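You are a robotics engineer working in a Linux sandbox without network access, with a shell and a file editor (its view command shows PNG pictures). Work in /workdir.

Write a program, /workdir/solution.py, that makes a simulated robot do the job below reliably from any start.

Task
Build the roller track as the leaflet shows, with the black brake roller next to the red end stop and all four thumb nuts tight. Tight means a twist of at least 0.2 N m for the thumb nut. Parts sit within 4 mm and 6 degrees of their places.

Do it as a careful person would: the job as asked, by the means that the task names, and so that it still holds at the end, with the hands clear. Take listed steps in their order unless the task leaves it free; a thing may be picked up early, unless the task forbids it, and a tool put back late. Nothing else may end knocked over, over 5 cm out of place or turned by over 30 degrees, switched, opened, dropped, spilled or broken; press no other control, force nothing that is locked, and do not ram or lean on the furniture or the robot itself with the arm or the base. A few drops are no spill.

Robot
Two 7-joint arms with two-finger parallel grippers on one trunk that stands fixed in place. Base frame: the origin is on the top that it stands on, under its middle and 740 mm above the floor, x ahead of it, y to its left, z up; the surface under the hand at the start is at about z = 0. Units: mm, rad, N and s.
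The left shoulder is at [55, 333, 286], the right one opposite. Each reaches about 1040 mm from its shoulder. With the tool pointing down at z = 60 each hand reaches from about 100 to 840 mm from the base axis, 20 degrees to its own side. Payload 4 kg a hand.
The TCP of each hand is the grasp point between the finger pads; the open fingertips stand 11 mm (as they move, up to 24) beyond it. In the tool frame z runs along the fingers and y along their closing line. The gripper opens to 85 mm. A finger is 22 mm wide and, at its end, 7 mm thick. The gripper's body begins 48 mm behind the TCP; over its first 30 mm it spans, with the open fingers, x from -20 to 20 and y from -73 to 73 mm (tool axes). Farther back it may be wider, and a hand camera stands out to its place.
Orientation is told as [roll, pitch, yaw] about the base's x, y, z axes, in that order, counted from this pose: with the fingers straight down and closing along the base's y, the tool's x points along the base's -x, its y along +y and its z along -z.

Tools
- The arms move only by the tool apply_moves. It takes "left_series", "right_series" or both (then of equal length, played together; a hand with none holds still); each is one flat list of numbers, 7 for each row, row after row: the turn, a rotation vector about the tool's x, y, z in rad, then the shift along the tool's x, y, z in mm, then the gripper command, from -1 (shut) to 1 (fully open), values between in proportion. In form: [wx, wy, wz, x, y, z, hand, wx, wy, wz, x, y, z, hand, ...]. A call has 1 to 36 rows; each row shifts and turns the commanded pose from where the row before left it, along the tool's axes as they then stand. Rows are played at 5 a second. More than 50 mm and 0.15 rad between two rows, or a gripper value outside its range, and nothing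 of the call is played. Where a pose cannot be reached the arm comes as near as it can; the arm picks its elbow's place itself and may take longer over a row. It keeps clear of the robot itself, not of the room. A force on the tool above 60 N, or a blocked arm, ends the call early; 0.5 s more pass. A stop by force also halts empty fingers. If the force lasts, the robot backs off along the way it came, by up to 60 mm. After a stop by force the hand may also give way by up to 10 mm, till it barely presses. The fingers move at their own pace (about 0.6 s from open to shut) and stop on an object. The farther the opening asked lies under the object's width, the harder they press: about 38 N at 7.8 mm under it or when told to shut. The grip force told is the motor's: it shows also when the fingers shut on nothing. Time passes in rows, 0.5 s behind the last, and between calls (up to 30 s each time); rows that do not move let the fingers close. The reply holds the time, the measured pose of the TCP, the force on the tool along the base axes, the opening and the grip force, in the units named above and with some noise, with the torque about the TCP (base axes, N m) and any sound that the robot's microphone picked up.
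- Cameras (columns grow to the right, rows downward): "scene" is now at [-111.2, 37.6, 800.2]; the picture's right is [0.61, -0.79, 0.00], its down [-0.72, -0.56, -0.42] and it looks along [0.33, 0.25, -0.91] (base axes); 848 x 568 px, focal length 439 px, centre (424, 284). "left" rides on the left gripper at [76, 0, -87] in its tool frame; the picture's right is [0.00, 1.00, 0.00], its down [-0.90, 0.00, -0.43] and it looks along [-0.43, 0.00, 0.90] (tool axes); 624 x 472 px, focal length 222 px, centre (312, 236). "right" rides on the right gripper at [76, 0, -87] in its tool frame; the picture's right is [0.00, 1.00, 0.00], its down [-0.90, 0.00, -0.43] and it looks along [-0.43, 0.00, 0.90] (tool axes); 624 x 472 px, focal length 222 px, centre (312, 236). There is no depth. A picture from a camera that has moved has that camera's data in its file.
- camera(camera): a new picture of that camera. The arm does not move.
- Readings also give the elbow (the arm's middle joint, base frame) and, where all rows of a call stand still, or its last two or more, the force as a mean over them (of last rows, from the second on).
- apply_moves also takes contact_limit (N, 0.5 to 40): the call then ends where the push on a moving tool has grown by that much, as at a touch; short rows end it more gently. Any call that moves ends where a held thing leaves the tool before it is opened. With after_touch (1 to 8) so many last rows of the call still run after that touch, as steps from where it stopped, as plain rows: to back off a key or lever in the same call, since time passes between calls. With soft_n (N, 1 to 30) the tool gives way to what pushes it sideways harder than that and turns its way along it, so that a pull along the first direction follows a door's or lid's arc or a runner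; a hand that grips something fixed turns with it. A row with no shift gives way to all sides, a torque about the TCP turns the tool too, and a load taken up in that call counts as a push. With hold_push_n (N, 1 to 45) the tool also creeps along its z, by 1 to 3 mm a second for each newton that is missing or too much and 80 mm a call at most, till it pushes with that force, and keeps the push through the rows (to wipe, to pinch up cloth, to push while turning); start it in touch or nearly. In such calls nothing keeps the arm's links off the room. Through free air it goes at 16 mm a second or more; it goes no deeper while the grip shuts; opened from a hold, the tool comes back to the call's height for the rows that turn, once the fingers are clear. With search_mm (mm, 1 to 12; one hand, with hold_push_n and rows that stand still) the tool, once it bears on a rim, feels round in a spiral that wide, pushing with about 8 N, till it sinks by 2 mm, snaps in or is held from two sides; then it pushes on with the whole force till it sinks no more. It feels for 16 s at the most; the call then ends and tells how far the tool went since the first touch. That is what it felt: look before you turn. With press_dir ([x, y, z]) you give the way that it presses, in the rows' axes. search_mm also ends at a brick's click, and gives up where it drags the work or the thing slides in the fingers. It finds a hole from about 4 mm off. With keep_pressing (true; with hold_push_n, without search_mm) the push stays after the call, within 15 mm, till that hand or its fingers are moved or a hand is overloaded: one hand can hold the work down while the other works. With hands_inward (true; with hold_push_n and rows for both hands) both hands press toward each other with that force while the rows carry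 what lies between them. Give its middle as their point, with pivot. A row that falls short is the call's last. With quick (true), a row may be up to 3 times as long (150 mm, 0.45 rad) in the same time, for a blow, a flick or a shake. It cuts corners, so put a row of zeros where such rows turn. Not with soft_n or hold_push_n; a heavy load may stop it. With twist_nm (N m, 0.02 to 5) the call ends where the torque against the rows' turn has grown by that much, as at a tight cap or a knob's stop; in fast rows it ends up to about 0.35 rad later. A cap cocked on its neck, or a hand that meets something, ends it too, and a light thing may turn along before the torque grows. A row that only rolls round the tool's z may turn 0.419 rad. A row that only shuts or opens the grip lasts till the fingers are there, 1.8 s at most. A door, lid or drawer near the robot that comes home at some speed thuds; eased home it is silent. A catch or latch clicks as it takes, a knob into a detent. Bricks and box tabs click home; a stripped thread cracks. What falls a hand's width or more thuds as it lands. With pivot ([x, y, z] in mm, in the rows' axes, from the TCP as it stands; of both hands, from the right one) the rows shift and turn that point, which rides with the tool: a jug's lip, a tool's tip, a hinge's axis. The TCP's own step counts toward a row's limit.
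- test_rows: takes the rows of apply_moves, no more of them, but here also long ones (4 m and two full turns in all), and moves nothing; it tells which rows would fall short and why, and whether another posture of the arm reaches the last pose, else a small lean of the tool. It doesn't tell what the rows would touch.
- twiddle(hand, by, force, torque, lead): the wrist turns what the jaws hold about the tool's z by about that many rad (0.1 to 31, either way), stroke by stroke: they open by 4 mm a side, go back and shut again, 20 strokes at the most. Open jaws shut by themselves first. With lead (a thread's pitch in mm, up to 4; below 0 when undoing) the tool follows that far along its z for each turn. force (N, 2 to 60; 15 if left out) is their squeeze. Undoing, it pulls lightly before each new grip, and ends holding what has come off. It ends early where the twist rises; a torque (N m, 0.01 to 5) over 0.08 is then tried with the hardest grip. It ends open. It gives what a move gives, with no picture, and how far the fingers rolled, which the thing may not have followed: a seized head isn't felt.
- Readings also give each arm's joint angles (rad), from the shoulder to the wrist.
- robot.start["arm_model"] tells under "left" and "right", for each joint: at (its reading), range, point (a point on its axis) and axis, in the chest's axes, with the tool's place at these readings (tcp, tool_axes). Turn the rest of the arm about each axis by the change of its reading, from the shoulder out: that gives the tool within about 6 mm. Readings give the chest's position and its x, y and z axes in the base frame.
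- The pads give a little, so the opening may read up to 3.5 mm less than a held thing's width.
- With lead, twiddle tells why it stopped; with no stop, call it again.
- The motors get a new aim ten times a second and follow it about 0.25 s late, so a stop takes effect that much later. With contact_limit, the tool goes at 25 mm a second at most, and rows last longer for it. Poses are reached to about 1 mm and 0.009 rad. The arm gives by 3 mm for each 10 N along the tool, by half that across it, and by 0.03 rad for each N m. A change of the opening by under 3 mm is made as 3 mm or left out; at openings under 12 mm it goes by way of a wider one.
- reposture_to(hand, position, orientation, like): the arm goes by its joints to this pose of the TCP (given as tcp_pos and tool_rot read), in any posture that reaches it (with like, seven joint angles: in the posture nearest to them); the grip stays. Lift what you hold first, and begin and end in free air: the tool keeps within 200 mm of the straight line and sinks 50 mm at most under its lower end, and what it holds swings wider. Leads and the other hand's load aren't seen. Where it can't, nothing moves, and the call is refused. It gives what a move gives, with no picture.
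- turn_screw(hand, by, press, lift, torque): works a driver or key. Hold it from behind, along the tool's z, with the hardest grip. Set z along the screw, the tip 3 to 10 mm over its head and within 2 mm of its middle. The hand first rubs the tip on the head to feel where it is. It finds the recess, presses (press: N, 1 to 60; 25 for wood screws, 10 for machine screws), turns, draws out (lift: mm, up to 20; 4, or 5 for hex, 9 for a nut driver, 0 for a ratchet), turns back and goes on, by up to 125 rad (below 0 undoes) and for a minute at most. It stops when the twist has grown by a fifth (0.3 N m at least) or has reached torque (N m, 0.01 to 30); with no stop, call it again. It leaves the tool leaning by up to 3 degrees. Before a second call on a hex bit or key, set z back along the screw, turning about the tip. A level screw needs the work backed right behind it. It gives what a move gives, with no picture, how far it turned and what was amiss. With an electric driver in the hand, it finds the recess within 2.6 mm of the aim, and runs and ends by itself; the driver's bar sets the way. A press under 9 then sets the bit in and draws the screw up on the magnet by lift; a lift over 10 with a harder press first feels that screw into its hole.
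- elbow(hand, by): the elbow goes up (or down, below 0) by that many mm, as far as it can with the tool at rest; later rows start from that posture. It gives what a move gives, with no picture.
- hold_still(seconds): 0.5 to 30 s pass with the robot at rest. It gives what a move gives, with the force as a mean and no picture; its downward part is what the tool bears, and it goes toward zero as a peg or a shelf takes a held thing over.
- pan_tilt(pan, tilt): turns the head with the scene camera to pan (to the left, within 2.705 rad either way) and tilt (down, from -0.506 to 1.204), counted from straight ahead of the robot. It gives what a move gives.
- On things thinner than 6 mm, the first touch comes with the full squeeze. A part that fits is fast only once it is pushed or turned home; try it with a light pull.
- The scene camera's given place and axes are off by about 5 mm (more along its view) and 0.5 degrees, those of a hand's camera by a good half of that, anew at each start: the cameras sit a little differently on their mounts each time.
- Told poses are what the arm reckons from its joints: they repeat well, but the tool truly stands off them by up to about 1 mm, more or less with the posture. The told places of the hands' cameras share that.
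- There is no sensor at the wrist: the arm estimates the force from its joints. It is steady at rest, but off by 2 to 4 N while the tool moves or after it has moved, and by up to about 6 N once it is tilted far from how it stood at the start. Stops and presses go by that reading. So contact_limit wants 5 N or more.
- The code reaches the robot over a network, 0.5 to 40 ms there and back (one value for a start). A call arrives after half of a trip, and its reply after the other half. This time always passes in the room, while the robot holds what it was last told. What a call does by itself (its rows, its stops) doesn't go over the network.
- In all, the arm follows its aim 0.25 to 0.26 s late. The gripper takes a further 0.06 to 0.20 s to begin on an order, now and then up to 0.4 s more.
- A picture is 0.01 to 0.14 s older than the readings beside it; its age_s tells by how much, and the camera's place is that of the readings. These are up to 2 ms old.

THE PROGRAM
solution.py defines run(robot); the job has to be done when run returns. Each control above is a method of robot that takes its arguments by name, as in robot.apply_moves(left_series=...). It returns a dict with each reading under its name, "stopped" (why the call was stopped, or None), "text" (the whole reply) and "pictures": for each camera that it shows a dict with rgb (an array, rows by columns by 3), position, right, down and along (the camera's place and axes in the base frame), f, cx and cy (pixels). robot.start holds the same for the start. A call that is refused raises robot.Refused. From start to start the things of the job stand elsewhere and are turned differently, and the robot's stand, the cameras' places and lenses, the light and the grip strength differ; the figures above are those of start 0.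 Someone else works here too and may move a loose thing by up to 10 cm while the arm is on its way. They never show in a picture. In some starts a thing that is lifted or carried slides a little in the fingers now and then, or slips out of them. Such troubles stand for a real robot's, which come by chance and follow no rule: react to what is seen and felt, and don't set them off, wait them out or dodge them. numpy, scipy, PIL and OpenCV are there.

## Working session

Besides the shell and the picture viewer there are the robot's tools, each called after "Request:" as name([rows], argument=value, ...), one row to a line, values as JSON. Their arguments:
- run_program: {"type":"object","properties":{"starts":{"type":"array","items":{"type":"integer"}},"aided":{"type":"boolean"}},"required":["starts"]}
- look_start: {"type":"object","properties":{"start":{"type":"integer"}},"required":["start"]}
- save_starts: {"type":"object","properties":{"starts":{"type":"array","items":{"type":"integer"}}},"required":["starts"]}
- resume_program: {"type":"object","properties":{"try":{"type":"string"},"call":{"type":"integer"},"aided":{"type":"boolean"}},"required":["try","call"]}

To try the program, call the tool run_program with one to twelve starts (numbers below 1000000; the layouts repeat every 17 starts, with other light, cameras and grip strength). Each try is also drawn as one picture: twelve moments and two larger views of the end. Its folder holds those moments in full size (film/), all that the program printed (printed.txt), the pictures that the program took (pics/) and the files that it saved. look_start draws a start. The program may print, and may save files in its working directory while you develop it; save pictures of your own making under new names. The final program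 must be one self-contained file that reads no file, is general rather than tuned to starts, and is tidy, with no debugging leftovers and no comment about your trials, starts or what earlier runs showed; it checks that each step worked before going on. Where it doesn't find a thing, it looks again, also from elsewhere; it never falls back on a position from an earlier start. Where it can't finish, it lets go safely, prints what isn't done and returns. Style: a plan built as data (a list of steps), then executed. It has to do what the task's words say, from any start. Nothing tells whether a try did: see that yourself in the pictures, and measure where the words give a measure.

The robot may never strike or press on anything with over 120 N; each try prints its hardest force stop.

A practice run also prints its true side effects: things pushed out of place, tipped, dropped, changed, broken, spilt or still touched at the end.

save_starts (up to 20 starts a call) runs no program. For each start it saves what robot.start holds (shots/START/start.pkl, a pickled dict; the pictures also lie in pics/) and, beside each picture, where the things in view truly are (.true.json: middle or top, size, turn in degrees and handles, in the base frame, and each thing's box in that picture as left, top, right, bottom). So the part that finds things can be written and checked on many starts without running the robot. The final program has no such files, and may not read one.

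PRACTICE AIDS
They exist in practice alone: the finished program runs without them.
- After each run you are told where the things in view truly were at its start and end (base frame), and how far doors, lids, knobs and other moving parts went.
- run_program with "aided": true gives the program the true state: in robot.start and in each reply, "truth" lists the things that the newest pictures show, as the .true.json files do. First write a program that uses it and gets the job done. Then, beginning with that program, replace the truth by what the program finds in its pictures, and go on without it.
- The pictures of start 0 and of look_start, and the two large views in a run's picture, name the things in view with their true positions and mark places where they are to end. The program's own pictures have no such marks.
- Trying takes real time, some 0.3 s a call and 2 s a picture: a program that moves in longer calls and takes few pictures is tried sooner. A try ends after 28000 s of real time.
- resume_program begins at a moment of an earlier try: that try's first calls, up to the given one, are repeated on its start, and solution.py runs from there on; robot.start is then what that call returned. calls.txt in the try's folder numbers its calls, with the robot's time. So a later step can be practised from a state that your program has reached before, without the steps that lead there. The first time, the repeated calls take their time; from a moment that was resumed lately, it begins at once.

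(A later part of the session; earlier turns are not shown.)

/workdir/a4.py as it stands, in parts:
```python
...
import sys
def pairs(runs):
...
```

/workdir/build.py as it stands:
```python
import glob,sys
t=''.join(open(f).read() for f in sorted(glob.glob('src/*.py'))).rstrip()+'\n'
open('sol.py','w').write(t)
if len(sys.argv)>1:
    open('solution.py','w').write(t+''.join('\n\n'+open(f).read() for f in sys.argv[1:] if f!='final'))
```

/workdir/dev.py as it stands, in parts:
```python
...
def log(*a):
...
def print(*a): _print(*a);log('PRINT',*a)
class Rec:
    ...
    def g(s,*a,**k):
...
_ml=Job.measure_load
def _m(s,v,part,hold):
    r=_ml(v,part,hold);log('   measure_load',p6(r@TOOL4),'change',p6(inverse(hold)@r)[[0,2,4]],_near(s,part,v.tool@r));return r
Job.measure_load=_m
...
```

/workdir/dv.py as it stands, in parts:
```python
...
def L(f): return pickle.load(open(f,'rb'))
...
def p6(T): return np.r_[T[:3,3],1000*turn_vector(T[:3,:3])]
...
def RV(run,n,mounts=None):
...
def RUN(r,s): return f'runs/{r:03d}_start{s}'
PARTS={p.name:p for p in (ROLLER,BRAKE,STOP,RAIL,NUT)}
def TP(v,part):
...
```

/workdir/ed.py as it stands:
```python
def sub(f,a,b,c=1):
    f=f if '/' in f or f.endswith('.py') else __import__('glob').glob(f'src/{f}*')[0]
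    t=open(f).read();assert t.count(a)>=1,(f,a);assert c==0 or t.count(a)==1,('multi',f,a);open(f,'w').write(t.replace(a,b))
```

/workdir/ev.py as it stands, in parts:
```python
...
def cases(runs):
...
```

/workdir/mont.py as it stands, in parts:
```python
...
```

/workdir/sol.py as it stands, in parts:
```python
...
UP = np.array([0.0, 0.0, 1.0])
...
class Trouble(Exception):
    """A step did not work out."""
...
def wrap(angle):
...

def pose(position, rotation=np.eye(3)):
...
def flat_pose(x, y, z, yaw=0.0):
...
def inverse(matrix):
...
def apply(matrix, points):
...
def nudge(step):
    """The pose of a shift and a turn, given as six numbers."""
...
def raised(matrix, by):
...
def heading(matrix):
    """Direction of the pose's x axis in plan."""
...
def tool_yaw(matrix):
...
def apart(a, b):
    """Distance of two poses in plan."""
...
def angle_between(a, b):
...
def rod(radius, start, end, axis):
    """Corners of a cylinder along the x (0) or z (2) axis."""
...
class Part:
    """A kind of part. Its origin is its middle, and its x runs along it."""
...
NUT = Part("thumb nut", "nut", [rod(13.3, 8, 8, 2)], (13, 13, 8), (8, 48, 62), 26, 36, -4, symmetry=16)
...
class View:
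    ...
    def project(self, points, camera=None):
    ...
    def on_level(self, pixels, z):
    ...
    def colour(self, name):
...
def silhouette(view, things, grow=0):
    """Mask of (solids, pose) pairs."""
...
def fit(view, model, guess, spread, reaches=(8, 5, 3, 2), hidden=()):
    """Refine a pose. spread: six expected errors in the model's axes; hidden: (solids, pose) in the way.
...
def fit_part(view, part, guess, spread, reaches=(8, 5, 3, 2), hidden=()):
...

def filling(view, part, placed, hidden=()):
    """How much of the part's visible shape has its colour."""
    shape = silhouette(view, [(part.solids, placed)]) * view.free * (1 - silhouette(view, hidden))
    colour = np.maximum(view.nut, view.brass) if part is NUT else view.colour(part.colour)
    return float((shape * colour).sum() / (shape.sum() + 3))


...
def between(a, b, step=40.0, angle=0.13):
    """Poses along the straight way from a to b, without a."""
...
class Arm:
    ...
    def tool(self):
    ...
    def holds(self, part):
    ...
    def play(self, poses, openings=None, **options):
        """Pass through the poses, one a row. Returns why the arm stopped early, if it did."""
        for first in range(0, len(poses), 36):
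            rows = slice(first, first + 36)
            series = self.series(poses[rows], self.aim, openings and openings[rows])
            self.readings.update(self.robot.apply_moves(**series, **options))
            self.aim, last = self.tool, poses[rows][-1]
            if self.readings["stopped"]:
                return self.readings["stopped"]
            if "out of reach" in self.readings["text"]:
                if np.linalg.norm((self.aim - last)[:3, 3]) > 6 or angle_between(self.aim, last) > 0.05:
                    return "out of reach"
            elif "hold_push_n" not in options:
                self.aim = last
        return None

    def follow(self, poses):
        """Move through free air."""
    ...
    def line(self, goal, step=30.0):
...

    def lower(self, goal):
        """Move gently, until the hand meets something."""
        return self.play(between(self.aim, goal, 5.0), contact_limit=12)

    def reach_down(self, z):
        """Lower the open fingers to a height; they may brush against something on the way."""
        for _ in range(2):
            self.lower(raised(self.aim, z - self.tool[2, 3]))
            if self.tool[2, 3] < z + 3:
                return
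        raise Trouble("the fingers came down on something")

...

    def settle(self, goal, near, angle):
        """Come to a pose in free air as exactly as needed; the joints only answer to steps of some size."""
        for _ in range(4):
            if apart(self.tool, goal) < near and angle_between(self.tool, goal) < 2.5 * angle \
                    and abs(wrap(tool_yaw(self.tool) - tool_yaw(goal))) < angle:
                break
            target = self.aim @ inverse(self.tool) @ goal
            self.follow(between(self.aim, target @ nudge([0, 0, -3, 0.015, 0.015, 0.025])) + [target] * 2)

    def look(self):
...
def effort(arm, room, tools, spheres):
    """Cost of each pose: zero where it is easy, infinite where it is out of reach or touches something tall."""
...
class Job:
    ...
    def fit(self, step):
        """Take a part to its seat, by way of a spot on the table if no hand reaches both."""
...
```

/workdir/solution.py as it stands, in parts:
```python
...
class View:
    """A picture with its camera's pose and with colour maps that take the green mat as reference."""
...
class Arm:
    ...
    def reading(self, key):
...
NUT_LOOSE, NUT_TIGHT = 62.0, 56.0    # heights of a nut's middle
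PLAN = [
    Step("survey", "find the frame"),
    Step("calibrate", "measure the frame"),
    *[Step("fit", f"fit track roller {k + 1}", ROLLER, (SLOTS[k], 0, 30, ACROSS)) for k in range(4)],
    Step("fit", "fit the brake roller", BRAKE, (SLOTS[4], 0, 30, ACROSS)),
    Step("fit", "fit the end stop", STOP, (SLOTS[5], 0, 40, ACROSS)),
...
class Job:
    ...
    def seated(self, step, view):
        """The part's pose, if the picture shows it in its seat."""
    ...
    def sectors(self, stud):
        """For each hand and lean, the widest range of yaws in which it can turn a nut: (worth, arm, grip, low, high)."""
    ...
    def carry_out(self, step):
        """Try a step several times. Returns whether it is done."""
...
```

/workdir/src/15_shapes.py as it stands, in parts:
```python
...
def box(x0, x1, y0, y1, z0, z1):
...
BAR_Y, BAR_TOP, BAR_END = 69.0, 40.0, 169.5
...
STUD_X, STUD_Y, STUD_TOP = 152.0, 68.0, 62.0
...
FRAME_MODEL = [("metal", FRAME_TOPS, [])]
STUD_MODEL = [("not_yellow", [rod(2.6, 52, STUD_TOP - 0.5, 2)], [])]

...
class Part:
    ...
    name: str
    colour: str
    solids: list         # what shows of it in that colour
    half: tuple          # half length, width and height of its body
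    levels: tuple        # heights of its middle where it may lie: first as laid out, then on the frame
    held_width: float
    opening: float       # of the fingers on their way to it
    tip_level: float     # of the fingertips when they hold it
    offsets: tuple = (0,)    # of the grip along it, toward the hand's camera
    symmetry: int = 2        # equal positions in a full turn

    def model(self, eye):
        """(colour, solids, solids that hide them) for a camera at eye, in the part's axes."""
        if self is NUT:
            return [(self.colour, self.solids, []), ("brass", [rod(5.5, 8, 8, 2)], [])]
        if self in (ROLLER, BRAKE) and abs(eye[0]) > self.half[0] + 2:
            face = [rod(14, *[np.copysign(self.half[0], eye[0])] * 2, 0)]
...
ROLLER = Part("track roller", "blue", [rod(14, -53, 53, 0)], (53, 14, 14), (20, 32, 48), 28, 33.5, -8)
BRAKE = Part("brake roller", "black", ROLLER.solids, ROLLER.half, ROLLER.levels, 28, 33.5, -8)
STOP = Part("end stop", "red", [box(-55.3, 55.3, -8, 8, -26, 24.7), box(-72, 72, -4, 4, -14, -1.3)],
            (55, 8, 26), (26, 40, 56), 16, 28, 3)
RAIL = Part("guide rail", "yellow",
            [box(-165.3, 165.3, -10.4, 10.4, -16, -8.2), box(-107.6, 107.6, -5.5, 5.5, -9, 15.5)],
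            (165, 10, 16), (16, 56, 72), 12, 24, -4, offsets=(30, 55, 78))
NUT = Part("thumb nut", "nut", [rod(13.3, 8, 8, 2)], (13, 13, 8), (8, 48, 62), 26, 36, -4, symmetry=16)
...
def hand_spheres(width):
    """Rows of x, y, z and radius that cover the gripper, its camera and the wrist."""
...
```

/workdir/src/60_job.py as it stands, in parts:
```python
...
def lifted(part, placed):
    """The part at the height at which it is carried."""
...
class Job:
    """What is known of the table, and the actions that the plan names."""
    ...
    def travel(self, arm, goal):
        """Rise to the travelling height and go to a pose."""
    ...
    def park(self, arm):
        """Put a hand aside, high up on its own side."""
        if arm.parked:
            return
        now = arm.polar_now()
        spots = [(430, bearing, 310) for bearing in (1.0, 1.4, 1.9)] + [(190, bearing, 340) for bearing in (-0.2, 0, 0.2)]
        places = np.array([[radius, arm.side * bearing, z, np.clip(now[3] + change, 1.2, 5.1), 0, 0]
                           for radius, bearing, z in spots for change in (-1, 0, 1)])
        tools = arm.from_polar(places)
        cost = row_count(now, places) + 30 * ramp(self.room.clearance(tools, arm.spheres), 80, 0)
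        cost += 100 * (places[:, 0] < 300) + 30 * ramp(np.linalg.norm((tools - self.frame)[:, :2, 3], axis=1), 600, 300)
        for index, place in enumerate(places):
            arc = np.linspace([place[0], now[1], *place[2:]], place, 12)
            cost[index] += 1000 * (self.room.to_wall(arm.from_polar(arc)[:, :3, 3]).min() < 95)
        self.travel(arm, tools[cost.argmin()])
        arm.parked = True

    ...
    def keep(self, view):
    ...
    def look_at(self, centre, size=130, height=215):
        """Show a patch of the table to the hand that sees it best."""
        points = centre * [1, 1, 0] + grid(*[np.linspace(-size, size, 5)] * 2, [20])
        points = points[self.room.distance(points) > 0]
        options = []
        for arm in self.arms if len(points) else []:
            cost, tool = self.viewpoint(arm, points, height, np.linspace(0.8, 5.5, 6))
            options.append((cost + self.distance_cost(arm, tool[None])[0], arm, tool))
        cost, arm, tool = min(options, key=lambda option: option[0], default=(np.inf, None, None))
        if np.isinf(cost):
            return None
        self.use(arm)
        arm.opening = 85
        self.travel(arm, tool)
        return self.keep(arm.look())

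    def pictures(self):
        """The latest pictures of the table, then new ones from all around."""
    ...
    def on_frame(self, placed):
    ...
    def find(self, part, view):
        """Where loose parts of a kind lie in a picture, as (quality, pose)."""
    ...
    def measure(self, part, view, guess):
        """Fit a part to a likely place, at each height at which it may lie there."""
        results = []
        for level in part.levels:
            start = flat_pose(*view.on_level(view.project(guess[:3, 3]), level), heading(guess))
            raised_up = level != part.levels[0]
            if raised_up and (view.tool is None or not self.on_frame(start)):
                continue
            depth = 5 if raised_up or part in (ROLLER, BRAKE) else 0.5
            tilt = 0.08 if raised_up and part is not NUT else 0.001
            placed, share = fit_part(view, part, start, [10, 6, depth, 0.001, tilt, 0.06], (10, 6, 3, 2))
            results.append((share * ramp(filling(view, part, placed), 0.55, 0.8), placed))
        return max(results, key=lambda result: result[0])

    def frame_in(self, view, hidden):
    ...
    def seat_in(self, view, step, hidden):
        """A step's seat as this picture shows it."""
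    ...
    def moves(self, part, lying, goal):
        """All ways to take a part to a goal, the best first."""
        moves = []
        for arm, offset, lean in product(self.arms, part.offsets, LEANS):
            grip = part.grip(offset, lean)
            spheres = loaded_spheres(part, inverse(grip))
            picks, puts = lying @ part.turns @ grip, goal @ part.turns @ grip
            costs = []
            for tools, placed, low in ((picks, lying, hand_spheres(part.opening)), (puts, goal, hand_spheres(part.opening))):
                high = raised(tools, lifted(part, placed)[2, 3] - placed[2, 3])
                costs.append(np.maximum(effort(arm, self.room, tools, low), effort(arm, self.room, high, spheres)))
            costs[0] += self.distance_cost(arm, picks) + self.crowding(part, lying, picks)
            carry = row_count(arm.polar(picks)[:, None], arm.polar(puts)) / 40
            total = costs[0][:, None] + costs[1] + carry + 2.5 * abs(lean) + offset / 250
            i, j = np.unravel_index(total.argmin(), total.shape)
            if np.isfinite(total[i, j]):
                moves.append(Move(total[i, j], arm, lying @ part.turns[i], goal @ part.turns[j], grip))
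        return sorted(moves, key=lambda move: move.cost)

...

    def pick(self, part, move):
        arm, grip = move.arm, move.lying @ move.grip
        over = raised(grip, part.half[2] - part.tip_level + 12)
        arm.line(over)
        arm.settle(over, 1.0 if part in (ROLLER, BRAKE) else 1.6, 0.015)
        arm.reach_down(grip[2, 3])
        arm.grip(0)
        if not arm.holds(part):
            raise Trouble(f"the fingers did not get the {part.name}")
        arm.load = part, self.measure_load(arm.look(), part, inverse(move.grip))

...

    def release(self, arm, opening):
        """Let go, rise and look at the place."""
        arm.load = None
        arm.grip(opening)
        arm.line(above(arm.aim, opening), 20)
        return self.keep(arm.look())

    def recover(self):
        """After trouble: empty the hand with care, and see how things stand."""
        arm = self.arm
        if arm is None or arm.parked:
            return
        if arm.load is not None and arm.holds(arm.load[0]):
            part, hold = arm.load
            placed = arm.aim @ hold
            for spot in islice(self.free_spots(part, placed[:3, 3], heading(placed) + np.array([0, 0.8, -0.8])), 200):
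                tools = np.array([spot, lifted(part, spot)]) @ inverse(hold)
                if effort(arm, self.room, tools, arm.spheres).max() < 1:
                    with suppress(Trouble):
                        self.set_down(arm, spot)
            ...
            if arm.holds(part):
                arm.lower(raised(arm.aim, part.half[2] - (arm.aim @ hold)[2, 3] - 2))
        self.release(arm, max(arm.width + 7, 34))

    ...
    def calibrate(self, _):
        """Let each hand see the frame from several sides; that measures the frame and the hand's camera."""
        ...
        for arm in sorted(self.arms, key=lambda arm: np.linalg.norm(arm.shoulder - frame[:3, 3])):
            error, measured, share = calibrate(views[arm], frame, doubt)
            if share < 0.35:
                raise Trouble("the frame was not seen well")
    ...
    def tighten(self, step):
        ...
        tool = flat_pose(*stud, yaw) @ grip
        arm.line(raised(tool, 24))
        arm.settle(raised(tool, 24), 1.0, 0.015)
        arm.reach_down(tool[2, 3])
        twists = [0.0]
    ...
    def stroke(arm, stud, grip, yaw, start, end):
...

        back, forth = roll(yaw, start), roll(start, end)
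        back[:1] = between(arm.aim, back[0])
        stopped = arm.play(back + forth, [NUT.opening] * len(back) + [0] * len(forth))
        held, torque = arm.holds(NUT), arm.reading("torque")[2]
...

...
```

View /workdir/runs/013_start14/film/00_0s.png

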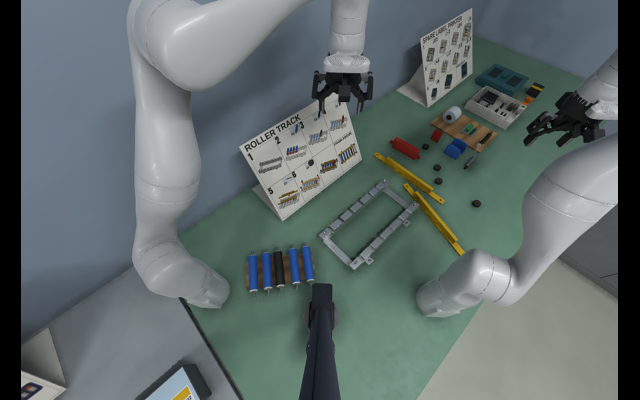

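```bash
cd /workdir && cp -r src src_013 && cat > e1.py <<'E'
from ed import sub
sub('15','''NUT = Part("thumb nut", "nut", [rod(13.3, 8, 8, 2)]''','''NUT = Part("thumb nut", "nut", [rod(13.4, -8, 8, 2)]''')
sub('15','''    @cached_property
    def body(self):
        length, width, height = self.half
        return self.solids + [rod(width, -height, height, 2)] * (self is NUT)

''','')
sub('60','.body','.solids',0)
sub('15','[rod(14, -53, 53, 0)]','[rod(13.9, -53, 53, 0)]')
E
python3 e1.py && python3 build.py && cat > a6.py <<'E'
from ev import *
import sol
runs=[RUN(13,s) for s in (0,1,2,3,4,5,7,8,9,12,14)]
C=[]
for k,c in enumerate(cases(runs)):
    run,n,v,part,T,kind=c
    C.append((run,n,part.name,T,kind))
pickle.dump(C,open('c13b.pkl','wb'));print(len(C))
E
python3 a6.py && cat > a7.py <<'E'
from dv import *
C=L('c13b.pkl');R={}
V={'cyl':lambda r,b:[('nut',[rod(r,-8,8,2)],[])],'brass':lambda r,b:[('brass',[rod(b,8,8,2)],[])],'both':lambda r,b:[('nut',[rod(r,-8,8,2)],[]),('brass',[rod(b,8,8,2)],[])],'old':lambda r,b:[('nut',[rod(r,8,8,2)],[]),('brass',[rod(b,8,8,2)],[])]}
rng=np.random.default_rng(0)
for run,n,name,T,kind in C:
    if name!=NUT.name: continue
    v=RV(run,n);g=T@nudge(rng.normal(size=6)*[1,.5,1,0,0,0])
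    for k,m in V.items():
        P,s=fit(v,m(13.3,5.5),g,[3,3,4,0,0,0],(8,5,3,2));Q,_=fit(v,m(13.3,5.5),flat_pose(*g[:2,3],T[2,3]),[3,3,.1,0,0,0],(8,5,3,2))
        R.setdefault((kind,k),[]).append(np.r_[p6(inverse(T)@P)[:3],p6(inverse(T)@Q)[:2],s,filling(v,NUT,Q)])
for k,a in sorted(R.items()):
    a=np.array(a);print(k,len(a),'mean',a.mean(0)[:5].round(1),'sd',a.std(0)[:5].round(1),'max',np.abs(a).max(0)[:5].round(1),'share',a[:,5].min().round(2),a[:,5].mean().round(2),'fill',a[:,6].min().round(2))
E
python3 a7.py
```

```text
592
('held', 'both') 35 mean [ 1.6 -0.  -1.5  0.4 -0.1] sd [2.3 0.5 2.6 0.6 0.5] max [6.5 1.4 5.8 1.6 1.5] share 0.35 0.55 fill 0.64
('held', 'brass') 35 mean [-1.  -0.1  1.4  0.3 -0.1] sd [0.9 0.5 0.8 0.6 0.5] max [2.6 1.5 3.2 1.5 1.4] share 0.42 0.69 fill 0.64
('held', 'cyl') 35 mean [ 3.   0.1 -2.3  1.4 -0. ] sd [2.4 1.1 3.  2.  0.8] max [8.4 3.5 8.1 6.3 2.3] share 0.12 0.47 fill 0.64
('held', 'old') 35 mean [-0.6 -0.1  0.8  0.3 -0.1] sd [1.3 0.5 1.5 0.6 0.5] max [3.3 1.4 4.2 1.6 1.4] share 0.36 0.6 fill 0.64
('lying', 'both') 82 mean [ 0.  -0.   0.5  0.3 -0. ] sd [0.8 0.5 0.9 0.6 0.5] max [2.5 1.5 3.2 1.9 1.6] share 0.38 0.63 fill 0.41
('lying', 'brass') 82 mean [-0.5 -0.   1.4  0.4 -0. ] sd [0.7 0.5 0.8 0.6 0.5] max [2.4 1.6 3.2 2.1 1.6] share 0.53 0.65 fill 0.41
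('lying', 'cyl') 82 mean [ 0.1 -0.1  0.1  0.3 -0.1] sd [1.1 0.5 1.4 0.6 0.5] max [3.  2.5 3.6 1.8 2.1] share 0.13 0.5 fill 0.4
('lying', 'old') 82 mean [-0.7 -0.   1.4  0.2 -0. ] sd [0.7 0.5 1.  0.6 0.5] max [2.4 1.5 4.8 1.8 1.5] share 0.52 0.74 fill 0.41
('seated', 'both') 88 mean [-0.3 -0.1  0.6  0.1 -0.1] sd [0.7 0.4 0.8 0.5 0.4] max [2.3 1.1 2.8 1.4 1.2] share 0.47 0.64 fill 0.73
('seated', 'brass') 88 mean [-0.5 -0.1  1.2  0.2 -0.1] sd [0.6 0.4 0.9 0.4 0.4] max [2.2 1.1 3.9 1.3 1.1] share 0.62 0.66 fill 0.73
('seated', 'cyl') 88 mean [ 0.2 -0.1 -0.2  0.2 -0.1] sd [1.5 0.5 1.6 0.8 0.4] max [3.2 1.2 4.2 2.9 1.2] share 0.39 0.55 fill 0.73
('seated', 'old') 88 mean [-0.8 -0.1  1.3  0.  -0.1] sd [0.5 0.4 0.8 0.5 0.4] max [2.7 1.1 3.1 1.1 1.2] share 0.52 0.72 fill 0.73
```

```bash
cd /workdir && cp src_013/15_shapes.py src_013/60_job.py src/ && cat > e1.py <<'E'
from ed import sub
sub('15','[rod(14, -53, 53, 0)]','[rod(13.9, -53, 53, 0)]')
sub('15','''return [(self.colour, self.solids, []), ("brass", [rod(5.5, 8, 8, 2)], [])]''','''return [(self.colour, self.solids, [rod(13.4, -8, -4, 2)]), ("brass", [rod(5.55, 8, 8, 2)], [])]''')
sub('15','[rod(13.3, 8, 8, 2)]','[rod(13.4, 8, 8, 2)]')
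E
python3 e1.py && python3 build.py && cat > a7.py <<'E'
from dv import *
C=L('c13b.pkl');R={}
rng=np.random.default_rng(0)
for run,n,name,T,kind in C:
    part=PARTS[name]
    if part is RAIL and kind=='held': continue
    v=RV(run,n);g=T@nudge(rng.normal(size=6)*[1,.5,1,0,0,0])
    P,s=fit_part(v,part,g,[3,3,4,0,0,.02*(part is not NUT)]);Q,_=fit_part(v,part,flat_pose(*g[:2,3],T[2,3],heading(T)),[3,3,.1,0,0,.02*(part is not NUT)])
    R.setdefault((name,kind),[]).append(np.r_[p6(inverse(T)@P)[:3],p6(inverse(T)@Q)[:2],s,filling(v,part,Q)])
for k,a in sorted(R.items()):
    a=np.array(a);print(k,len(a),'med',np.median(a,0)[:5].round(1),'sd',a.std(0)[:5].round(1),'max',np.abs(a).max(0)[:5].round(1),'share',a[:,5].min().round(2),a[:,5].mean().round(2),'fill',a[:,6].min().round(2))
E
python3 a7.py
```

```text
('brake roller', 'held') 11 med [-1.  -0.2 -0.2 -1.1 -0.2] sd [1.  0.6 2.5 0.6 0.5] max [2.2 1.1 8.5 1.8 0.9] share 0.41 0.61 fill 0.71
('brake roller', 'lying') 20 med [-0.6 -0.1  0.1 -0.5 -0.2] sd [0.7 0.4 0.5 0.6 0.4] max [2.3 0.9 1.7 2.1 0.9] share 0.5 0.75 fill 0.8
('brake roller', 'seated') 14 med [-0.8 -0.3  0.4 -0.5 -0.3] sd [0.4 0.6 0.8 0.5 0.5] max [1.6 0.9 2.1 1.1 0.9] share 0.67 0.74 fill 0.84
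('end stop', 'held') 9 med [-0.3 -0.4 -0.1 -0.2 -0.3] sd [0.6 0.5 0.5 0.6 0.5] max [1.2 0.8 0.7 1.2 0.8] share 0.9 0.91 fill 0.91
('end stop', 'lying') 29 med [ 0.3 -0.2 -0.1  0.2 -0.3] sd [0.9 0.7 1.6 0.8 0.7] max [3.1 2.2 6.1 3.3 1.8] share 0.07 0.8 fill 0.85
('end stop', 'seated') 11 med [ 0.3 -0.  -0.2  0.1 -0. ] sd [0.6 0.7 1.2 0.7 0.5] max [1.6 1.4 3.5 1.4 0.9] share 0.48 0.83 fill 0.8
('guide rail', 'lying') 49 med [-0.1 -0.1  1.3  0.1 -0.2] sd [1.1 0.6 1.  0.7 0.5] max [2.4 1.7 2.5 2.4 1.4] share 0.85 0.93 fill 0.89
('guide rail', 'seated') 21 med [ 0.4 -0.3  1.3  0.4 -0.3] sd [1.3 0.6 0.9 1.1 0.6] max [3.5 1.4 2.5 2.4 1.4] share 0.8 0.89 fill 0.85
('thumb nut', 'held') 35 med [ 0.1 -0.1  0.1  0.3 -0.1] sd [1.2 0.5 1.3 0.6 0.5] max [2.8 1.4 3.6 1.5 1.4] share 0.49 0.72 fill 0.79
('thumb nut', 'lying') 82 med [ 0.3 -0.1 -0.1  0.2 -0.1] sd [0.8 0.5 0.6 0.6 0.5] max [3.2 1.6 1.8 1.9 1.6] share 0.52 0.75 fill 0.65
('thumb nut', 'seated') 88 med [ 0.2 -0.1 -0.2  0.1 -0.1] sd [0.5 0.4 0.7 0.5 0.4] max [1.6 1.1 1.9 1.2 1.1] share 0.54 0.78 fill 0.81
('track roller', 'held') 43 med [-1.1  0.   0.5 -1.  -0.1] sd [1.3 0.4 1.2 0.8 0.5] max [5.1 1.  3.4 2.4 0.9] share 0.49 0.66 fill 0.64
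('track roller', 'lying') 103 med [-0.4 -0.1 -0.4 -0.6 -0.1] sd [0.7 0.5 0.6 0.6 0.5] max [2.5 1.3 1.8 2.  1.3] share 0.52 0.76 fill 0.62
('track roller', 'seated') 51 med [-0.1 -0.1 -0.4 -0.2 -0.1] sd [0.5 0.6 1.1 0.5 0.5] max [2.  1.5 4.4 1.8 1.2] share 0.76 0.82 fill 0.81
```

```bash
cd /workdir && cat > e1.py <<'E'
from ed import sub
sub('15','[rod(13.9, -53, 53, 0)], (53, 14, 14)','[rod(13.9, -53.6, 53.6, 0)], (53.6, 14, 14)')
sub('15','box(-165.3, 165.3, -10.4, 10.4, -16, -8.2)','box(-165.3, 165.3, -10.5, 10.5, -16, -8.2)')
sub('15','offsets=(30, 55, 78)','offsets=(55, 78, 30)')
sub('15','''STUD_MODEL = [("not_yellow", [rod(2.6, 52, STUD_TOP - 0.5, 2)], [])]''',
'''STUD_MODEL = [("neutral", [np.vstack([rod(2.8, 50, STUD_TOP - 3, 2), rod(1.4, STUD_TOP, STUD_TOP, 2)])], [rod(4, 48, 48, 2)])]''')
sub('15','''    offsets: tuple = (0,)    # of the grip along it, toward the hand's camera''','''    offsets: tuple = (0,)    # of the grip along it, toward the hand's camera; the first is the best''')
sub('40','''def filling(view''','''def slid(view, part, placed, reach, hidden=()):
    """Slide a long part along itself to where its shape covers the most of its colour."""
    evidence = (view.colour(part.colour) - 0.5) * view.free * (1 - silhouette(view, hidden))
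    poses = [placed @ flat_pose(shift, 0, 0) for shift in sorted(np.arange(-reach, reach + 1, 3.0), key=abs)]
    scores = np.array([(silhouette(view, [(part.solids, moved)]) * evidence).sum() for moved in poses])
    return poses[np.argmax(scores > scores.max() - 0.005 * abs(scores.max()) - 1)]


def filling(view''')
sub('50','''            if "out of reach" in self.readings["text"]:
                if np.linalg.norm((self.aim - last)[:3, 3]) > 6 or angle_between(self.aim, last) > 0.05:''','''            if "out of reach" in self.readings["text"]:
                if np.linalg.norm((self.aim - last)[:3, 3]) > 15 or angle_between(self.aim, last) > 0.1:''')
sub('50','''    def lower(self, goal):
        """Move gently, until the hand meets something."""
        return self.play(between(self.aim, goal, 5.0), contact_limit=12)
''','''    def ease(self, goal):
        """Move gently, until the hand meets something."""
        return self.play(between(self.aim, goal, 5.0), contact_limit=12)

    def lower(self, z):
        return self.ease(raised(self.aim, z - self.tool[2, 3]))

    def is_caught(self):
        """Pull the load up gently, to feel whether something holds it."""
        return bool(self.ease(raised(self.aim, 12)))

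    def sink(self, z):
        """Lower the load to a height; where it meets a rim, press and feel round for the way in."""
        self.lower(z - 2)
        for search in ({}, {"search_mm": 4}):
            if self.tool[2, 3] > z + 3 and self.holds(self.load[0]):
                self.play([self.aim] * 4, hold_push_n=8, press_dir=(-self.aim[2, :3]).tolist(), **search)
        return self.tool[2, 3] - z
''')
sub('50','''            self.lower(raised(self.aim, z - self.tool[2, 3]))''','''            self.lower(z)''')
sub('50','''    def settle(self, goal, near, angle):
        """Come to a pose in free air as exactly as needed; the joints only answer to steps of some size."""
        for _ in range(4):
            if apart(self.tool, goal) < near and angle_between(self.tool, goal) < 2.5 * angle \\
                    and abs(wrap(tool_yaw(self.tool) - tool_yaw(goal))) < angle:
                break
            target = self.aim @ inverse(self.tool) @ goal
            self.follow(between(self.aim, target @ nudge([0, 0, -3, 0.015, 0.015, 0.025])) + [target] * 2)
''','''    def settle(self, goal, near, points=((-20, 0, 20), (20, 0, 20))):
        """Go to a pose in free air until points that ride on the tool are near enough in plan."""
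        self.line(goal)
        for attempt in range(7):
            off = np.linalg.norm((apply(self.tool, points) - apply(goal, points))[:, :2], axis=1).max()
            if off < near * (1 + attempt / 6):
                return
            target = self.aim @ inverse(self.tool) @ goal    # the joints only answer to steps of some size
            self.follow(between(self.aim, target @ nudge([0, 0, -3, 0.015, 0.015, 0.025])) + [target] * 2)
        if off > 3:
            raise Trouble("the hand did not come to its place")
''')
sub('60','''[(190, bearing, 340) for bearing in (-0.2, 0, 0.2)]''','''[(350, bearing, 520) for bearing in (-0.5, -0.2)]''')
sub('60','''100 * (places[:, 0] < 300)''','''100 * (places[:, 2] > 500)''')
sub('60','''        arm.opening = 85
        self.travel(arm, tool)
        return self.keep(arm.look())
''','''        arm.opening = 85
        with suppress(Trouble):
            self.travel(arm, tool)
        return self.keep(arm.look())
''')
sub('60','''            placed, share = fit_part(view, part, start, [10, 6, depth, 0.001, tilt, 0.06], (10, 6, 3, 2))
''','''            placed, share = fit_part(view, part, start, [10, 6, depth, 0.001, tilt, 0.06], (10, 6, 3, 2))
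            if part is RAIL and share > 0.3:
                placed, share = fit_part(view, part, slid(view, part, placed, 75), [4, 2, depth, 0.001, tilt, 0.01])
''')
sub('60','''2.5 * abs(lean) + offset / 250''','''2.5 * abs(lean) + 0.5 * part.offsets.index(offset)''')
old=open('src/60_job.py').read()
a=old.index('    def pick(self, part, move):');b=old.index('    def release(self')
new='''    def sidestep(self, part, lying):
        """How far the fingers keep off a roller's middle, to pass a close neighbour."""
        if part not in ROLLERS:
            return 0.0
        others = [apply(inverse(lying), placed[:3, 3]) for kind in ROLLERS for _, placed in self.find(kind, self.views[0])]
        return -1.6 * np.sign(sum(np.sign(y) for x, y, _ in others if abs(x) < 60 and 20 < abs(y) < 41))

    def pick(self, part, move):
        """Grip a part, and see where along it the fingers have closed."""
        arm = move.arm
        grip = move.lying @ flat_pose(0, self.sidestep(part, move.lying), 0) @ move.grip
        arm.settle(raised(grip, part.half[2] - part.tip_level + 12), 0.9 if part in ROLLERS else 1.8)
        arm.reach_down(grip[2, 3])
        arm.grip(0)
        if not arm.holds(part):
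            raise Trouble(f"the fingers did not get the {part.name}")
        hold = inverse(move.grip) @ flat_pose(*apply(inverse(arm.tool @ inverse(move.grip)), move.lying[:3, 3]) * [1, 0, 1])
        arm.load = part, hold
        self.measure_load(arm, arm.look(), [1.5, 0.4, 0.3, 0.002, 0.004, 0.003])

    @staticmethod
    def measure_load(arm, view, spread=(1.0, 0.4, 1.5, 0.003, 0.02, 0.003)):
        """Update how the part sits in the fingers. A large slide or turn needs clear evidence."""
        part, hold = arm.load
        expected = view.tool @ hold
        best, share = fit_part(view, part, expected, spread, (5, 3, 2, 2))
        guesses = [] if part is NUT else [slid(view, part, expected, 45)]
        if share < 0.5:
            guesses += [expected @ nudge([slide, 0, drop, 0, tilt, 0])
                        for slide, drop, tilt in product((0, -8, 8), (0, -6), (0, -0.15, 0.15))]
        for guess in guesses:
            placed, other = fit_part(view, part, guess, [4, 0.4, 3, 0.003, 0.05, 0.003], (10, 6, 3, 2))
            if other > share + 0.12 or np.linalg.norm((guess - expected)[:3, 3]) > 8 and other > share + 0.02:
                best, share = placed, other
        if share < 0.3:
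            raise Trouble(f"the {part.name} is not in the fingers as it should be")
        arm.load = part, inverse(view.tool) @ best

    def insert(self, step, move):
        """Carry the part over its seat, measure both in one picture, and set it in."""
        arm, part = move.arm, step.part
        turned = inverse(self.frame @ flat_pose(*step.seat)) @ move.goal
        outward = self.frame[:3, 1] * np.sign(step.seat[1]) * (part is RAIL)
        hover = pose(-24 * outward) @ lifted(part, move.goal) @ flat_pose(22 * (part is NUT), 0, 0)
        lead = (STUD_TOP if part in (RAIL, NUT) else BAR_TOP) + part.half[2] + 7 - step.seat[2]
        ends = np.outer((-1, 1), [{RAIL: STUD_X, NUT: 0}.get(part, BAR_Y), 0, 0]) - UP * part.half[2]
        for _ in range(3):
            if self.on_frame(arm.tool) and arm.is_caught():
                return
            self.travel(arm, hover @ inverse(arm.load[1]))
            view = arm.look()
            self.measure_load(arm, view)
            hold = arm.load[1]
            seat = self.seat_in(view, step, [(part.body, view.tool @ hold)]) @ turned @ inverse(hold)
            if np.isinf(effort(arm, self.room, seat[None], hand_spheres(part.opening))[0]):
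                break
            arm.settle(raised(seat, lead), 0.6, apply(hold, ends))
            if part is RAIL and arm.sink(seat[2, 3] + 10) < 3:    # on its studs, it keeps outward, off the rollers' ends
                arm.ease(raised(pose(1.3 * outward) @ arm.aim, seat[2, 3] + 8 - arm.tool[2, 3]))
            short = arm.sink(seat[2, 3])
            if not arm.holds(part):
                break
            if short < (3.5 if part in (RAIL, NUT) else 7):
                return
        if not (arm.holds(part) and self.on_frame(arm.tool) and arm.is_caught()):
            raise Trouble(f"the {part.name} did not go into its seat")

    def set_down(self, arm, spot):
        """Lay the part on the table."""
        self.travel(arm, lifted(arm.load[0], spot) @ inverse(arm.load[1]))
        with suppress(Trouble):
            self.measure_load(arm, arm.look())
        arm.line(raised(spot, 14) @ inverse(arm.load[1]))
        arm.ease(raised(spot, -2) @ inverse(arm.load[1]))

'''
open('src/60_job.py','w').write(old[:a]+new+old[b:])
sub('60','''arm.lower(raised(arm.aim, part.half[2] - (arm.aim @ hold)[2, 3] - 2))''','''arm.ease(raised(arm.aim, part.half[2] - (arm.aim @ hold)[2, 3] - 2))''')
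sub('60','''        arm.line(raised(tool, 24))
        arm.settle(raised(tool, 24), 1.0, 0.015)
''','''        arm.settle(raised(tool, 24), 1.0)
''')
sub('60','''        back[:1] = between(arm.aim, back[0])
''','''        arm.aim = arm.tool
        back[:1] = between(arm.aim, back[0])
''')
sub('60','''            error, measured, share = calibrate(views[arm], frame, doubt)
            if share < 0.35:''','''            shifts = (0, -9, 9, -18, 18) if doubt > 1 else (0,)    # one edge of a slot can pass for the other
            error, measured, share = max((calibrate(views[arm], frame @ flat_pose(shift, 0, 0), doubt) for shift in shifts),
                                         key=lambda result: result[2])
            if share < 0.45:''')
sub('15','''STOP = Part(''','''ROLLERS = (ROLLER, BRAKE)
STOP = Part(''')
for f in ('15','30','60'): sub(f,'in (ROLLER, BRAKE)','in ROLLERS',0)
sub('dev.py','''def _m(s,v,part,hold):
    r=_ml(v,part,hold);log(''','''def _m(s,arm,v,*a):
    part,hold=arm.load;_ml(arm,v,*a);r=arm.load[1];log(''')
E
python3 e1.py && python3 build.py && cat > a8.py <<'E'
from a4 import *
from types import SimpleNamespace as NS
R={};rng=np.random.default_rng(1);t0=time.process_time()
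for run,a,b,part,l0,l1 in pairs([RUN(13,s) for s in (0,1,2,3,4,5,7,8,9,12,14)]):
    va,vb=RV(run,a),RV(run,b)
    T=min(TP(va,part),key=lambda T:apart(T,va.tool));U=min(TP(vb,part),key=lambda T:apart(T,vb.tool))
    if T[2,3]>70: continue
    G=flat_pose(*T[:3,3],tool_yaw(va.tool));G=G@flat_pose(0,-apply(inverse(va.tool),G[:3,3])[1],0)
    arm=NS(load=(part,inverse(va.tool)@G@nudge([rng.normal()*.7,0,0,0,0,0])))
    if abs(arm.load[1][1,3])>1: arm.load[1][1,3]=0
    try:
        Job.measure_load(arm,va,[1.5,.4,.3,.002,.004,.003]);e1=va.tool[:3,:3].T@((va.tool@arm.load[1])[:3,3]-T[:3,3]);h=arm.load[1]
        Job.measure_load(arm,vb);P=vb.tool@arm.load[1];e2=P[:3,:3].T@(P[:3,3]-U[:3,3]);ch=p6(inverse(h)@arm.load[1])
    except Trouble as e: print(run,a,b,e);continue
    R.setdefault(part.name,[]).append(np.r_[e2,ch[[0,2,4]]])
    if np.abs(e2).max()>2.2: print(run,a,b,part.name,e1,e2,ch)
for k,a in R.items(): a=np.array(a);print(k,len(a),a.mean(0).round(1),a.std(0).round(1),np.abs(a).max(0).round(1))
print(time.process_time()-t0)
# rail finds
J=Job.__new__(Job)
for run,n,name,T,kind in L('c13b.pkl'):
    if name==RAIL.name and kind!='held':
        v=RV(run,n);J.frame=v.c['frame']
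        for d in (-45,30):
            q,P=J.measure(RAIL,v,flat_pose(*v.on_level(v.project(T[:3,3]),16),heading(T))@flat_pose(d,1,0));e=p6(inverse(T)@P)
            if np.abs(e[:3]).max()>2.8: print(run,n,kind,d,round(q,2),e)
E
python3 a8.py
```

```text
track roller 43 [-0.2 -0.1 -0.1  0.  -0.4 -2.9] [0.5 0.5 0.6 0.3 0.6 8.2] [ 1.1  0.9  1.6  1.   2.5 33.5]
brake roller 10 [-0.8 -0.2  0.2 -0.2 -0.   0.5] [0.7 0.5 0.6 0.3 0.4 4.9] [1.7 0.9 1.3 1.  0.9 9. ]
end stop 9 [-0.1 -0.2 -0.  -0.1 -0.1 -9. ] [0.6 0.5 0.4 0.1 0.1 2. ] [ 1.1  0.8  0.6  0.3  0.2 12.9]
guide rail 22 [-0.2 -0.1 -0.1 -0.  -0.2 -2.4] [0.7 0.4 0.6 0.1 0.3 4.1] [ 2.   1.2  1.7  0.5  1.1 14.6]
thumb nut 33 [ 0.4 -0.1 -0.1  0.  -0.   3.7] [0.5 0.5 0.4 0.1 0.2 4.4] [ 1.6  1.4  1.2  0.2  0.4 11.2]
13.138859876
runs/013_start1 150 lying -45 0.95 [-44.94  -0.12   0.46  -0.     0.09  10.78]
runs/013_start1 150 lying 30 0.93 [12.03  0.51  0.36 -0.    0.18 10.93]
runs/013_start1 168 lying -45 0.94 [-44.98   0.21   0.48   0.     0.1    3.88]
runs/013_start1 168 lying 30 0.91 [12.04  0.44  0.4  -0.    0.19  3.96]
runs/013_start1 181 seated -45 0.95 [-15.32  -0.31  -0.67  -0.    -3.45   2.47]
runs/013_start2 129 lying -45 0.94 [-44.97  -0.52   0.43  -0.     0.07   2.13]
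runs/013_start2 129 lying 30 0.91 [12.03 -0.4   0.34 -0.    0.16  2.13]
runs/013_start2 139 seated -45 0.87 [-28.19  -0.03  -0.25   0.     3.16   2.5 ]
runs/013_start2 148 lying -45 0.94 [-44.9   -0.08   0.66  -0.     0.24   5.92]
runs/013_start2 148 lying 30 0.91 [15.04  0.27  0.5  -0.    0.3   5.9 ]
runs/013_start2 158 seated -45 0.91 [-13.86   0.19  -1.22   0.     1.6    1.94]
runs/013_start2 387 seated -45 0.93 [ 21.28   0.11   1.16   0.3  -30.82   6.12]
runs/013_start2 387 seated 30 0.93 [23.49 -0.25 -1.18  0.39 -7.1   2.38]
runs/013_start3 143 lying -45 0.91 [-44.93  -1.2    0.36  -0.     0.07   7.33]
runs/013_start3 143 lying 30 0.9 [18.07 -0.76  0.31 -0.    0.15  7.16]
runs/013_start3 156 seated -45 0.84 [-12.8   -0.7   -0.29   0.   -16.63  -1.95]
runs/013_start3 156 seated 30 0.85 [  6.86  -0.7   -0.31  -0.   -12.31  -1.6 ]
runs/013_start3 210 lying -45 0.94 [-44.99  -0.3    0.47   0.     0.07  -2.72]
runs/013_start3 210 lying 30 0.91 [15.01 -0.43  0.36  0.    0.16 -2.44]
runs/013_start3 220 seated -45 0.91 [-17.42  -1.37   0.74  -0.    -3.85  -0.47]
runs/013_start3 220 seated 30 0.92 [ 3.27 -1.38  0.4   0.    1.45 -0.47]
runs/013_start3 224 seated -45 0.96 [ -1.08  -0.9    5.42  -0.31 -47.95   4.72]
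runs/013_start3 224 seated 30 0.96 [ -0.69  -1.     4.53  -0.16 -38.44   3.69]
runs/013_start4 130 lying -45 0.95 [-44.93  -0.09   0.55  -0.     0.16   7.56]
runs/013_start4 130 lying 30 0.93 [12.05  0.31  0.41 -0.    0.22  7.33]
runs/013_start4 140 seated -45 0.79 [  1.96   0.4  -12.95  -0.05  98.71   8.58]
runs/013_start5 139 lying -45 0.94 [-44.92  -0.4    0.49  -0.     0.22   6.2 ]
runs/013_start5 139 lying 30 0.92 [12.04 -0.05  0.3  -0.    0.2   6.08]
runs/013_start5 149 seated -45 0.89 [-25.65  -0.08   1.55   0.   -16.67  -1.59]
runs/013_start7 132 lying -45 0.95 [-44.97   0.14   0.6    0.     0.15 -11.77]
runs/013_start7 132 lying 30 0.93 [  8.98  -0.5    0.46   0.     0.23 -11.78]
runs/013_start8 150 lying -45 0.91 [-44.99   0.62   0.44   0.01   0.13  -4.57]
runs/013_start8 150 lying 30 0.89 [18.03  0.31  0.37  0.    0.2  -4.66]
runs/013_start8 169 lying -45 0.94 [-48.48  -0.42   0.16  -0.     0.01   6.65]
runs/013_start8 169 lying 30 0.92 [15.02  0.01  0.19 -0.    0.07  6.68]
runs/013_start8 215 lying -45 0.95 [-44.97  -0.38   0.27  -0.    -0.01   5.2 ]
runs/013_start8 215 lying 30 0.93 [15.02 -0.08  0.23 -0.    0.07  5.16]
runs/013_start8 228 seated -45 0.96 [-10.51  -1.11  -0.56   0.01   7.52  -3.22]
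runs/013_start8 228 seated 30 0.97 [ 3.61 -1.15 -0.34  0.    4.1  -3.11]
runs/013_start8 451 seated 30 0.8 [6.76 0.49 2.   0.02 4.95 0.8 ]
runs/013_start9 134 lying -45 0.96 [-17.91   0.68   0.75  -0.     0.1    2.7 ]
runs/013_start9 134 lying 30 0.94 [30.09  0.79  0.67 -0.    0.26  2.56]
runs/013_start9 194 lying -45 0.94 [-44.9    0.     0.79  -0.     0.07   3.63]
runs/013_start9 194 lying 30 0.92 [15.1   0.19  0.64 -0.    0.26  3.46]
runs/013_start9 408 seated -45 0.75 [ 23.06   0.72   0.34   0.25 -17.19  -1.67]
runs/013_start9 408 seated 30 0.78 [23.29  1.07 -1.06  0.17  3.42  3.17]
runs/013_start12 126 lying -45 0.95 [-44.94  -0.62   0.25  -0.     0.04  12.08]
runs/013_start12 126 lying 30 0.92 [15.04  0.09  0.2  -0.    0.1  12.01]
runs/013_start12 143 lying -45 0.95 [-44.97   0.04   0.27  -0.     0.02   8.01]
runs/013_start12 143 lying 30 0.92 [15.02  0.52  0.22 -0.    0.09  8.04]
runs/013_start12 152 seated -45 0.93 [-29.19  -0.63   0.13  -0.01   8.77   7.22]
```

```bash
cd /workdir && cat > res.py <<'E'
"""res.py RUN START K [exp.py]: solution.py that resumes at plan step K"""
import sys,pickle,base64,zlib,subprocess,numpy as np,glob
r,s,k=map(int,sys.argv[1:4]);run=f'runs/{r:03d}_start{s}'
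S=pickle.load(open(f'{run}/s{k:02d}.pkl','rb'));S['room']['bare']=(S['room']['bare']*255).astype(np.uint8)
st=pickle.load(open(f'shots/{s%17}/start.pkl','rb'))
pic={}
for f in sorted(glob.glob(run+'/c[0-9]*.pkl'))[:12]:
    c=pickle.load(open(f,'rb'))
    if c['cam']!='scene': pic[c['cam']]=({a:c[a] for a in ('position','right','down','along','f','cx','cy')},c['st'][c['cam']+'_tcp_pos'])
S['pic']=pic;S['arm_model']=st['arm_model'];S['k']=k
def plain(x):
    if isinstance(x,np.ndarray): return ('ND',x.tobytes(),str(x.dtype),x.shape)
    if isinstance(x,dict): return {a:plain(b) for a,b in x.items()}
    if isinstance(x,(list,tuple)): return [plain(b) for b in x]
    return x.item() if isinstance(x,np.generic) else x
blob=base64.b64encode(zlib.compress(pickle.dumps(plain(S)))).decode()
open('_res.py','w').write(f'''import base64,zlib
def _un(x):
    if isinstance(x,tuple): return np.frombuffer(x[1],x[2]).reshape(x[3]).copy()
    if isinstance(x,dict): return {{a:_un(b) for a,b in x.items()}}
    return [_un(b) for b in x] if isinstance(x,list) else x
_S=_un(_pk.loads(zlib.decompress(base64.b64decode("{blob}"))))
def _run(r):
    r.start=dict(r.start);r.start['arm_model']=_S['arm_model']
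    if 'left_tcp_pos' not in r.start: r.start.update(r.hold_still(seconds=0.5))
    r.start['pictures']={{h:dict(p,rgb=np.zeros((472,624,3))) for h,(p,t) in _S['pic'].items()}}
    job=Job(r);r.job=job
    for a,d in zip(job.arms,_S['arms']):
        a.mount,a.parked,a.opening=d['mount'],d['parked'],d['opening'];a.first_view=View(r.start['pictures'][a.name],_S['pic'][a.name][1],85)
        if a.name==_S['arm']: job.arm=a
    job.frame=_S['frame'];job.room.__dict__.update(_S['room']);job.room.bare=job.room.bare.astype(np.float32)/255
    job.fitted={{PLAN[i]:v for i,v in _S['fitted'].items()}}
    job.keep(job.arm.look())
    if 'experiment' in globals(): return experiment(job)
    for step in PLAN[_S['k']:]:
        if not job.carry_out(step): print('FAILED',step.text);break
''')
subprocess.run(['python3','build.py','dev.py','_res.py']+sys.argv[4:]);print('resume at call',S['call'])
E
sed -n 1,8p runs/013_start1/calls.txt | cut -c1-200; grep "^== " runs/013_start1/log.txt | sed -n 11,14p; cat > x4.py <<'E'
def experiment(job):
    step=PLAN[_S['k']];stud=apply(job.frame,[*step.seat[:2],NUT_TIGHT+.5])
    _,arm,grip,low,high=max(job.sectors(stud),key=lambda s:s[0]);log(low,high)
    nut=job.seated(step,job.views[0]);stud[:2]=nut[:2,3];arm.opening=NUT.opening
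    middle=(low+high)/2;yaw=np.clip(middle+wrap(tool_yaw(arm.aim)-middle),low,high)
    tool=flat_pose(*stud,yaw)@grip;arm.settle(raised(tool,24),1.0);arm.reach_down(tool[2,3])
    def roll(a,b,step): return [flat_pose(*stud,x)@grip for x in np.linspace(a,b,int(abs(b-a)/step)+2)]
    done=0
    for i in range(22):
        length=high-low if done<30 else 1.6
        start=middle+length/2;arm.aim=arm.tool
        back=roll(yaw,start,.4);arm.play(back+back[-1:],[NUT.opening]*len(back)+[0])
        arm.opening=0;t0=arm.reading('torque')[2]
        st=arm.play(roll(start,start-length,.4 if done<30 else .14)[1:],twist_nm=0.28);t1=arm.reading('torque')[2]
        yaw=start-length+wrap(tool_yaw(arm.tool)-start+length);done+=start-yaw
        arm.grip(NUT.opening);log(f'STROKE {start-yaw:.2f} done {done:.1f} {t0} {t1} {arm.reading("torque")[2]} {st}')
E
python3 res.py 13 1 11 x4.py
```

```text
1 6.0 s apply_moves
2 9.1 s apply_moves
3 9.2 s camera
4 12.3 s apply_moves
5 12.4 s camera
6 15.7 s apply_moves
7 15.8 s camera
8 18.7 s apply_moves
== 10 fit thumb nut 1 call 181 t=229.1 cpu=19
== 11 tighten thumb nut 1 call 196 t=246.6 cpu=20
== 12 fit thumb nut 2 call 267 t=416.9 cpu=20
== 13 tighten thumb nut 2 call 294 t=444.8 cpu=21
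resume at call 196
```

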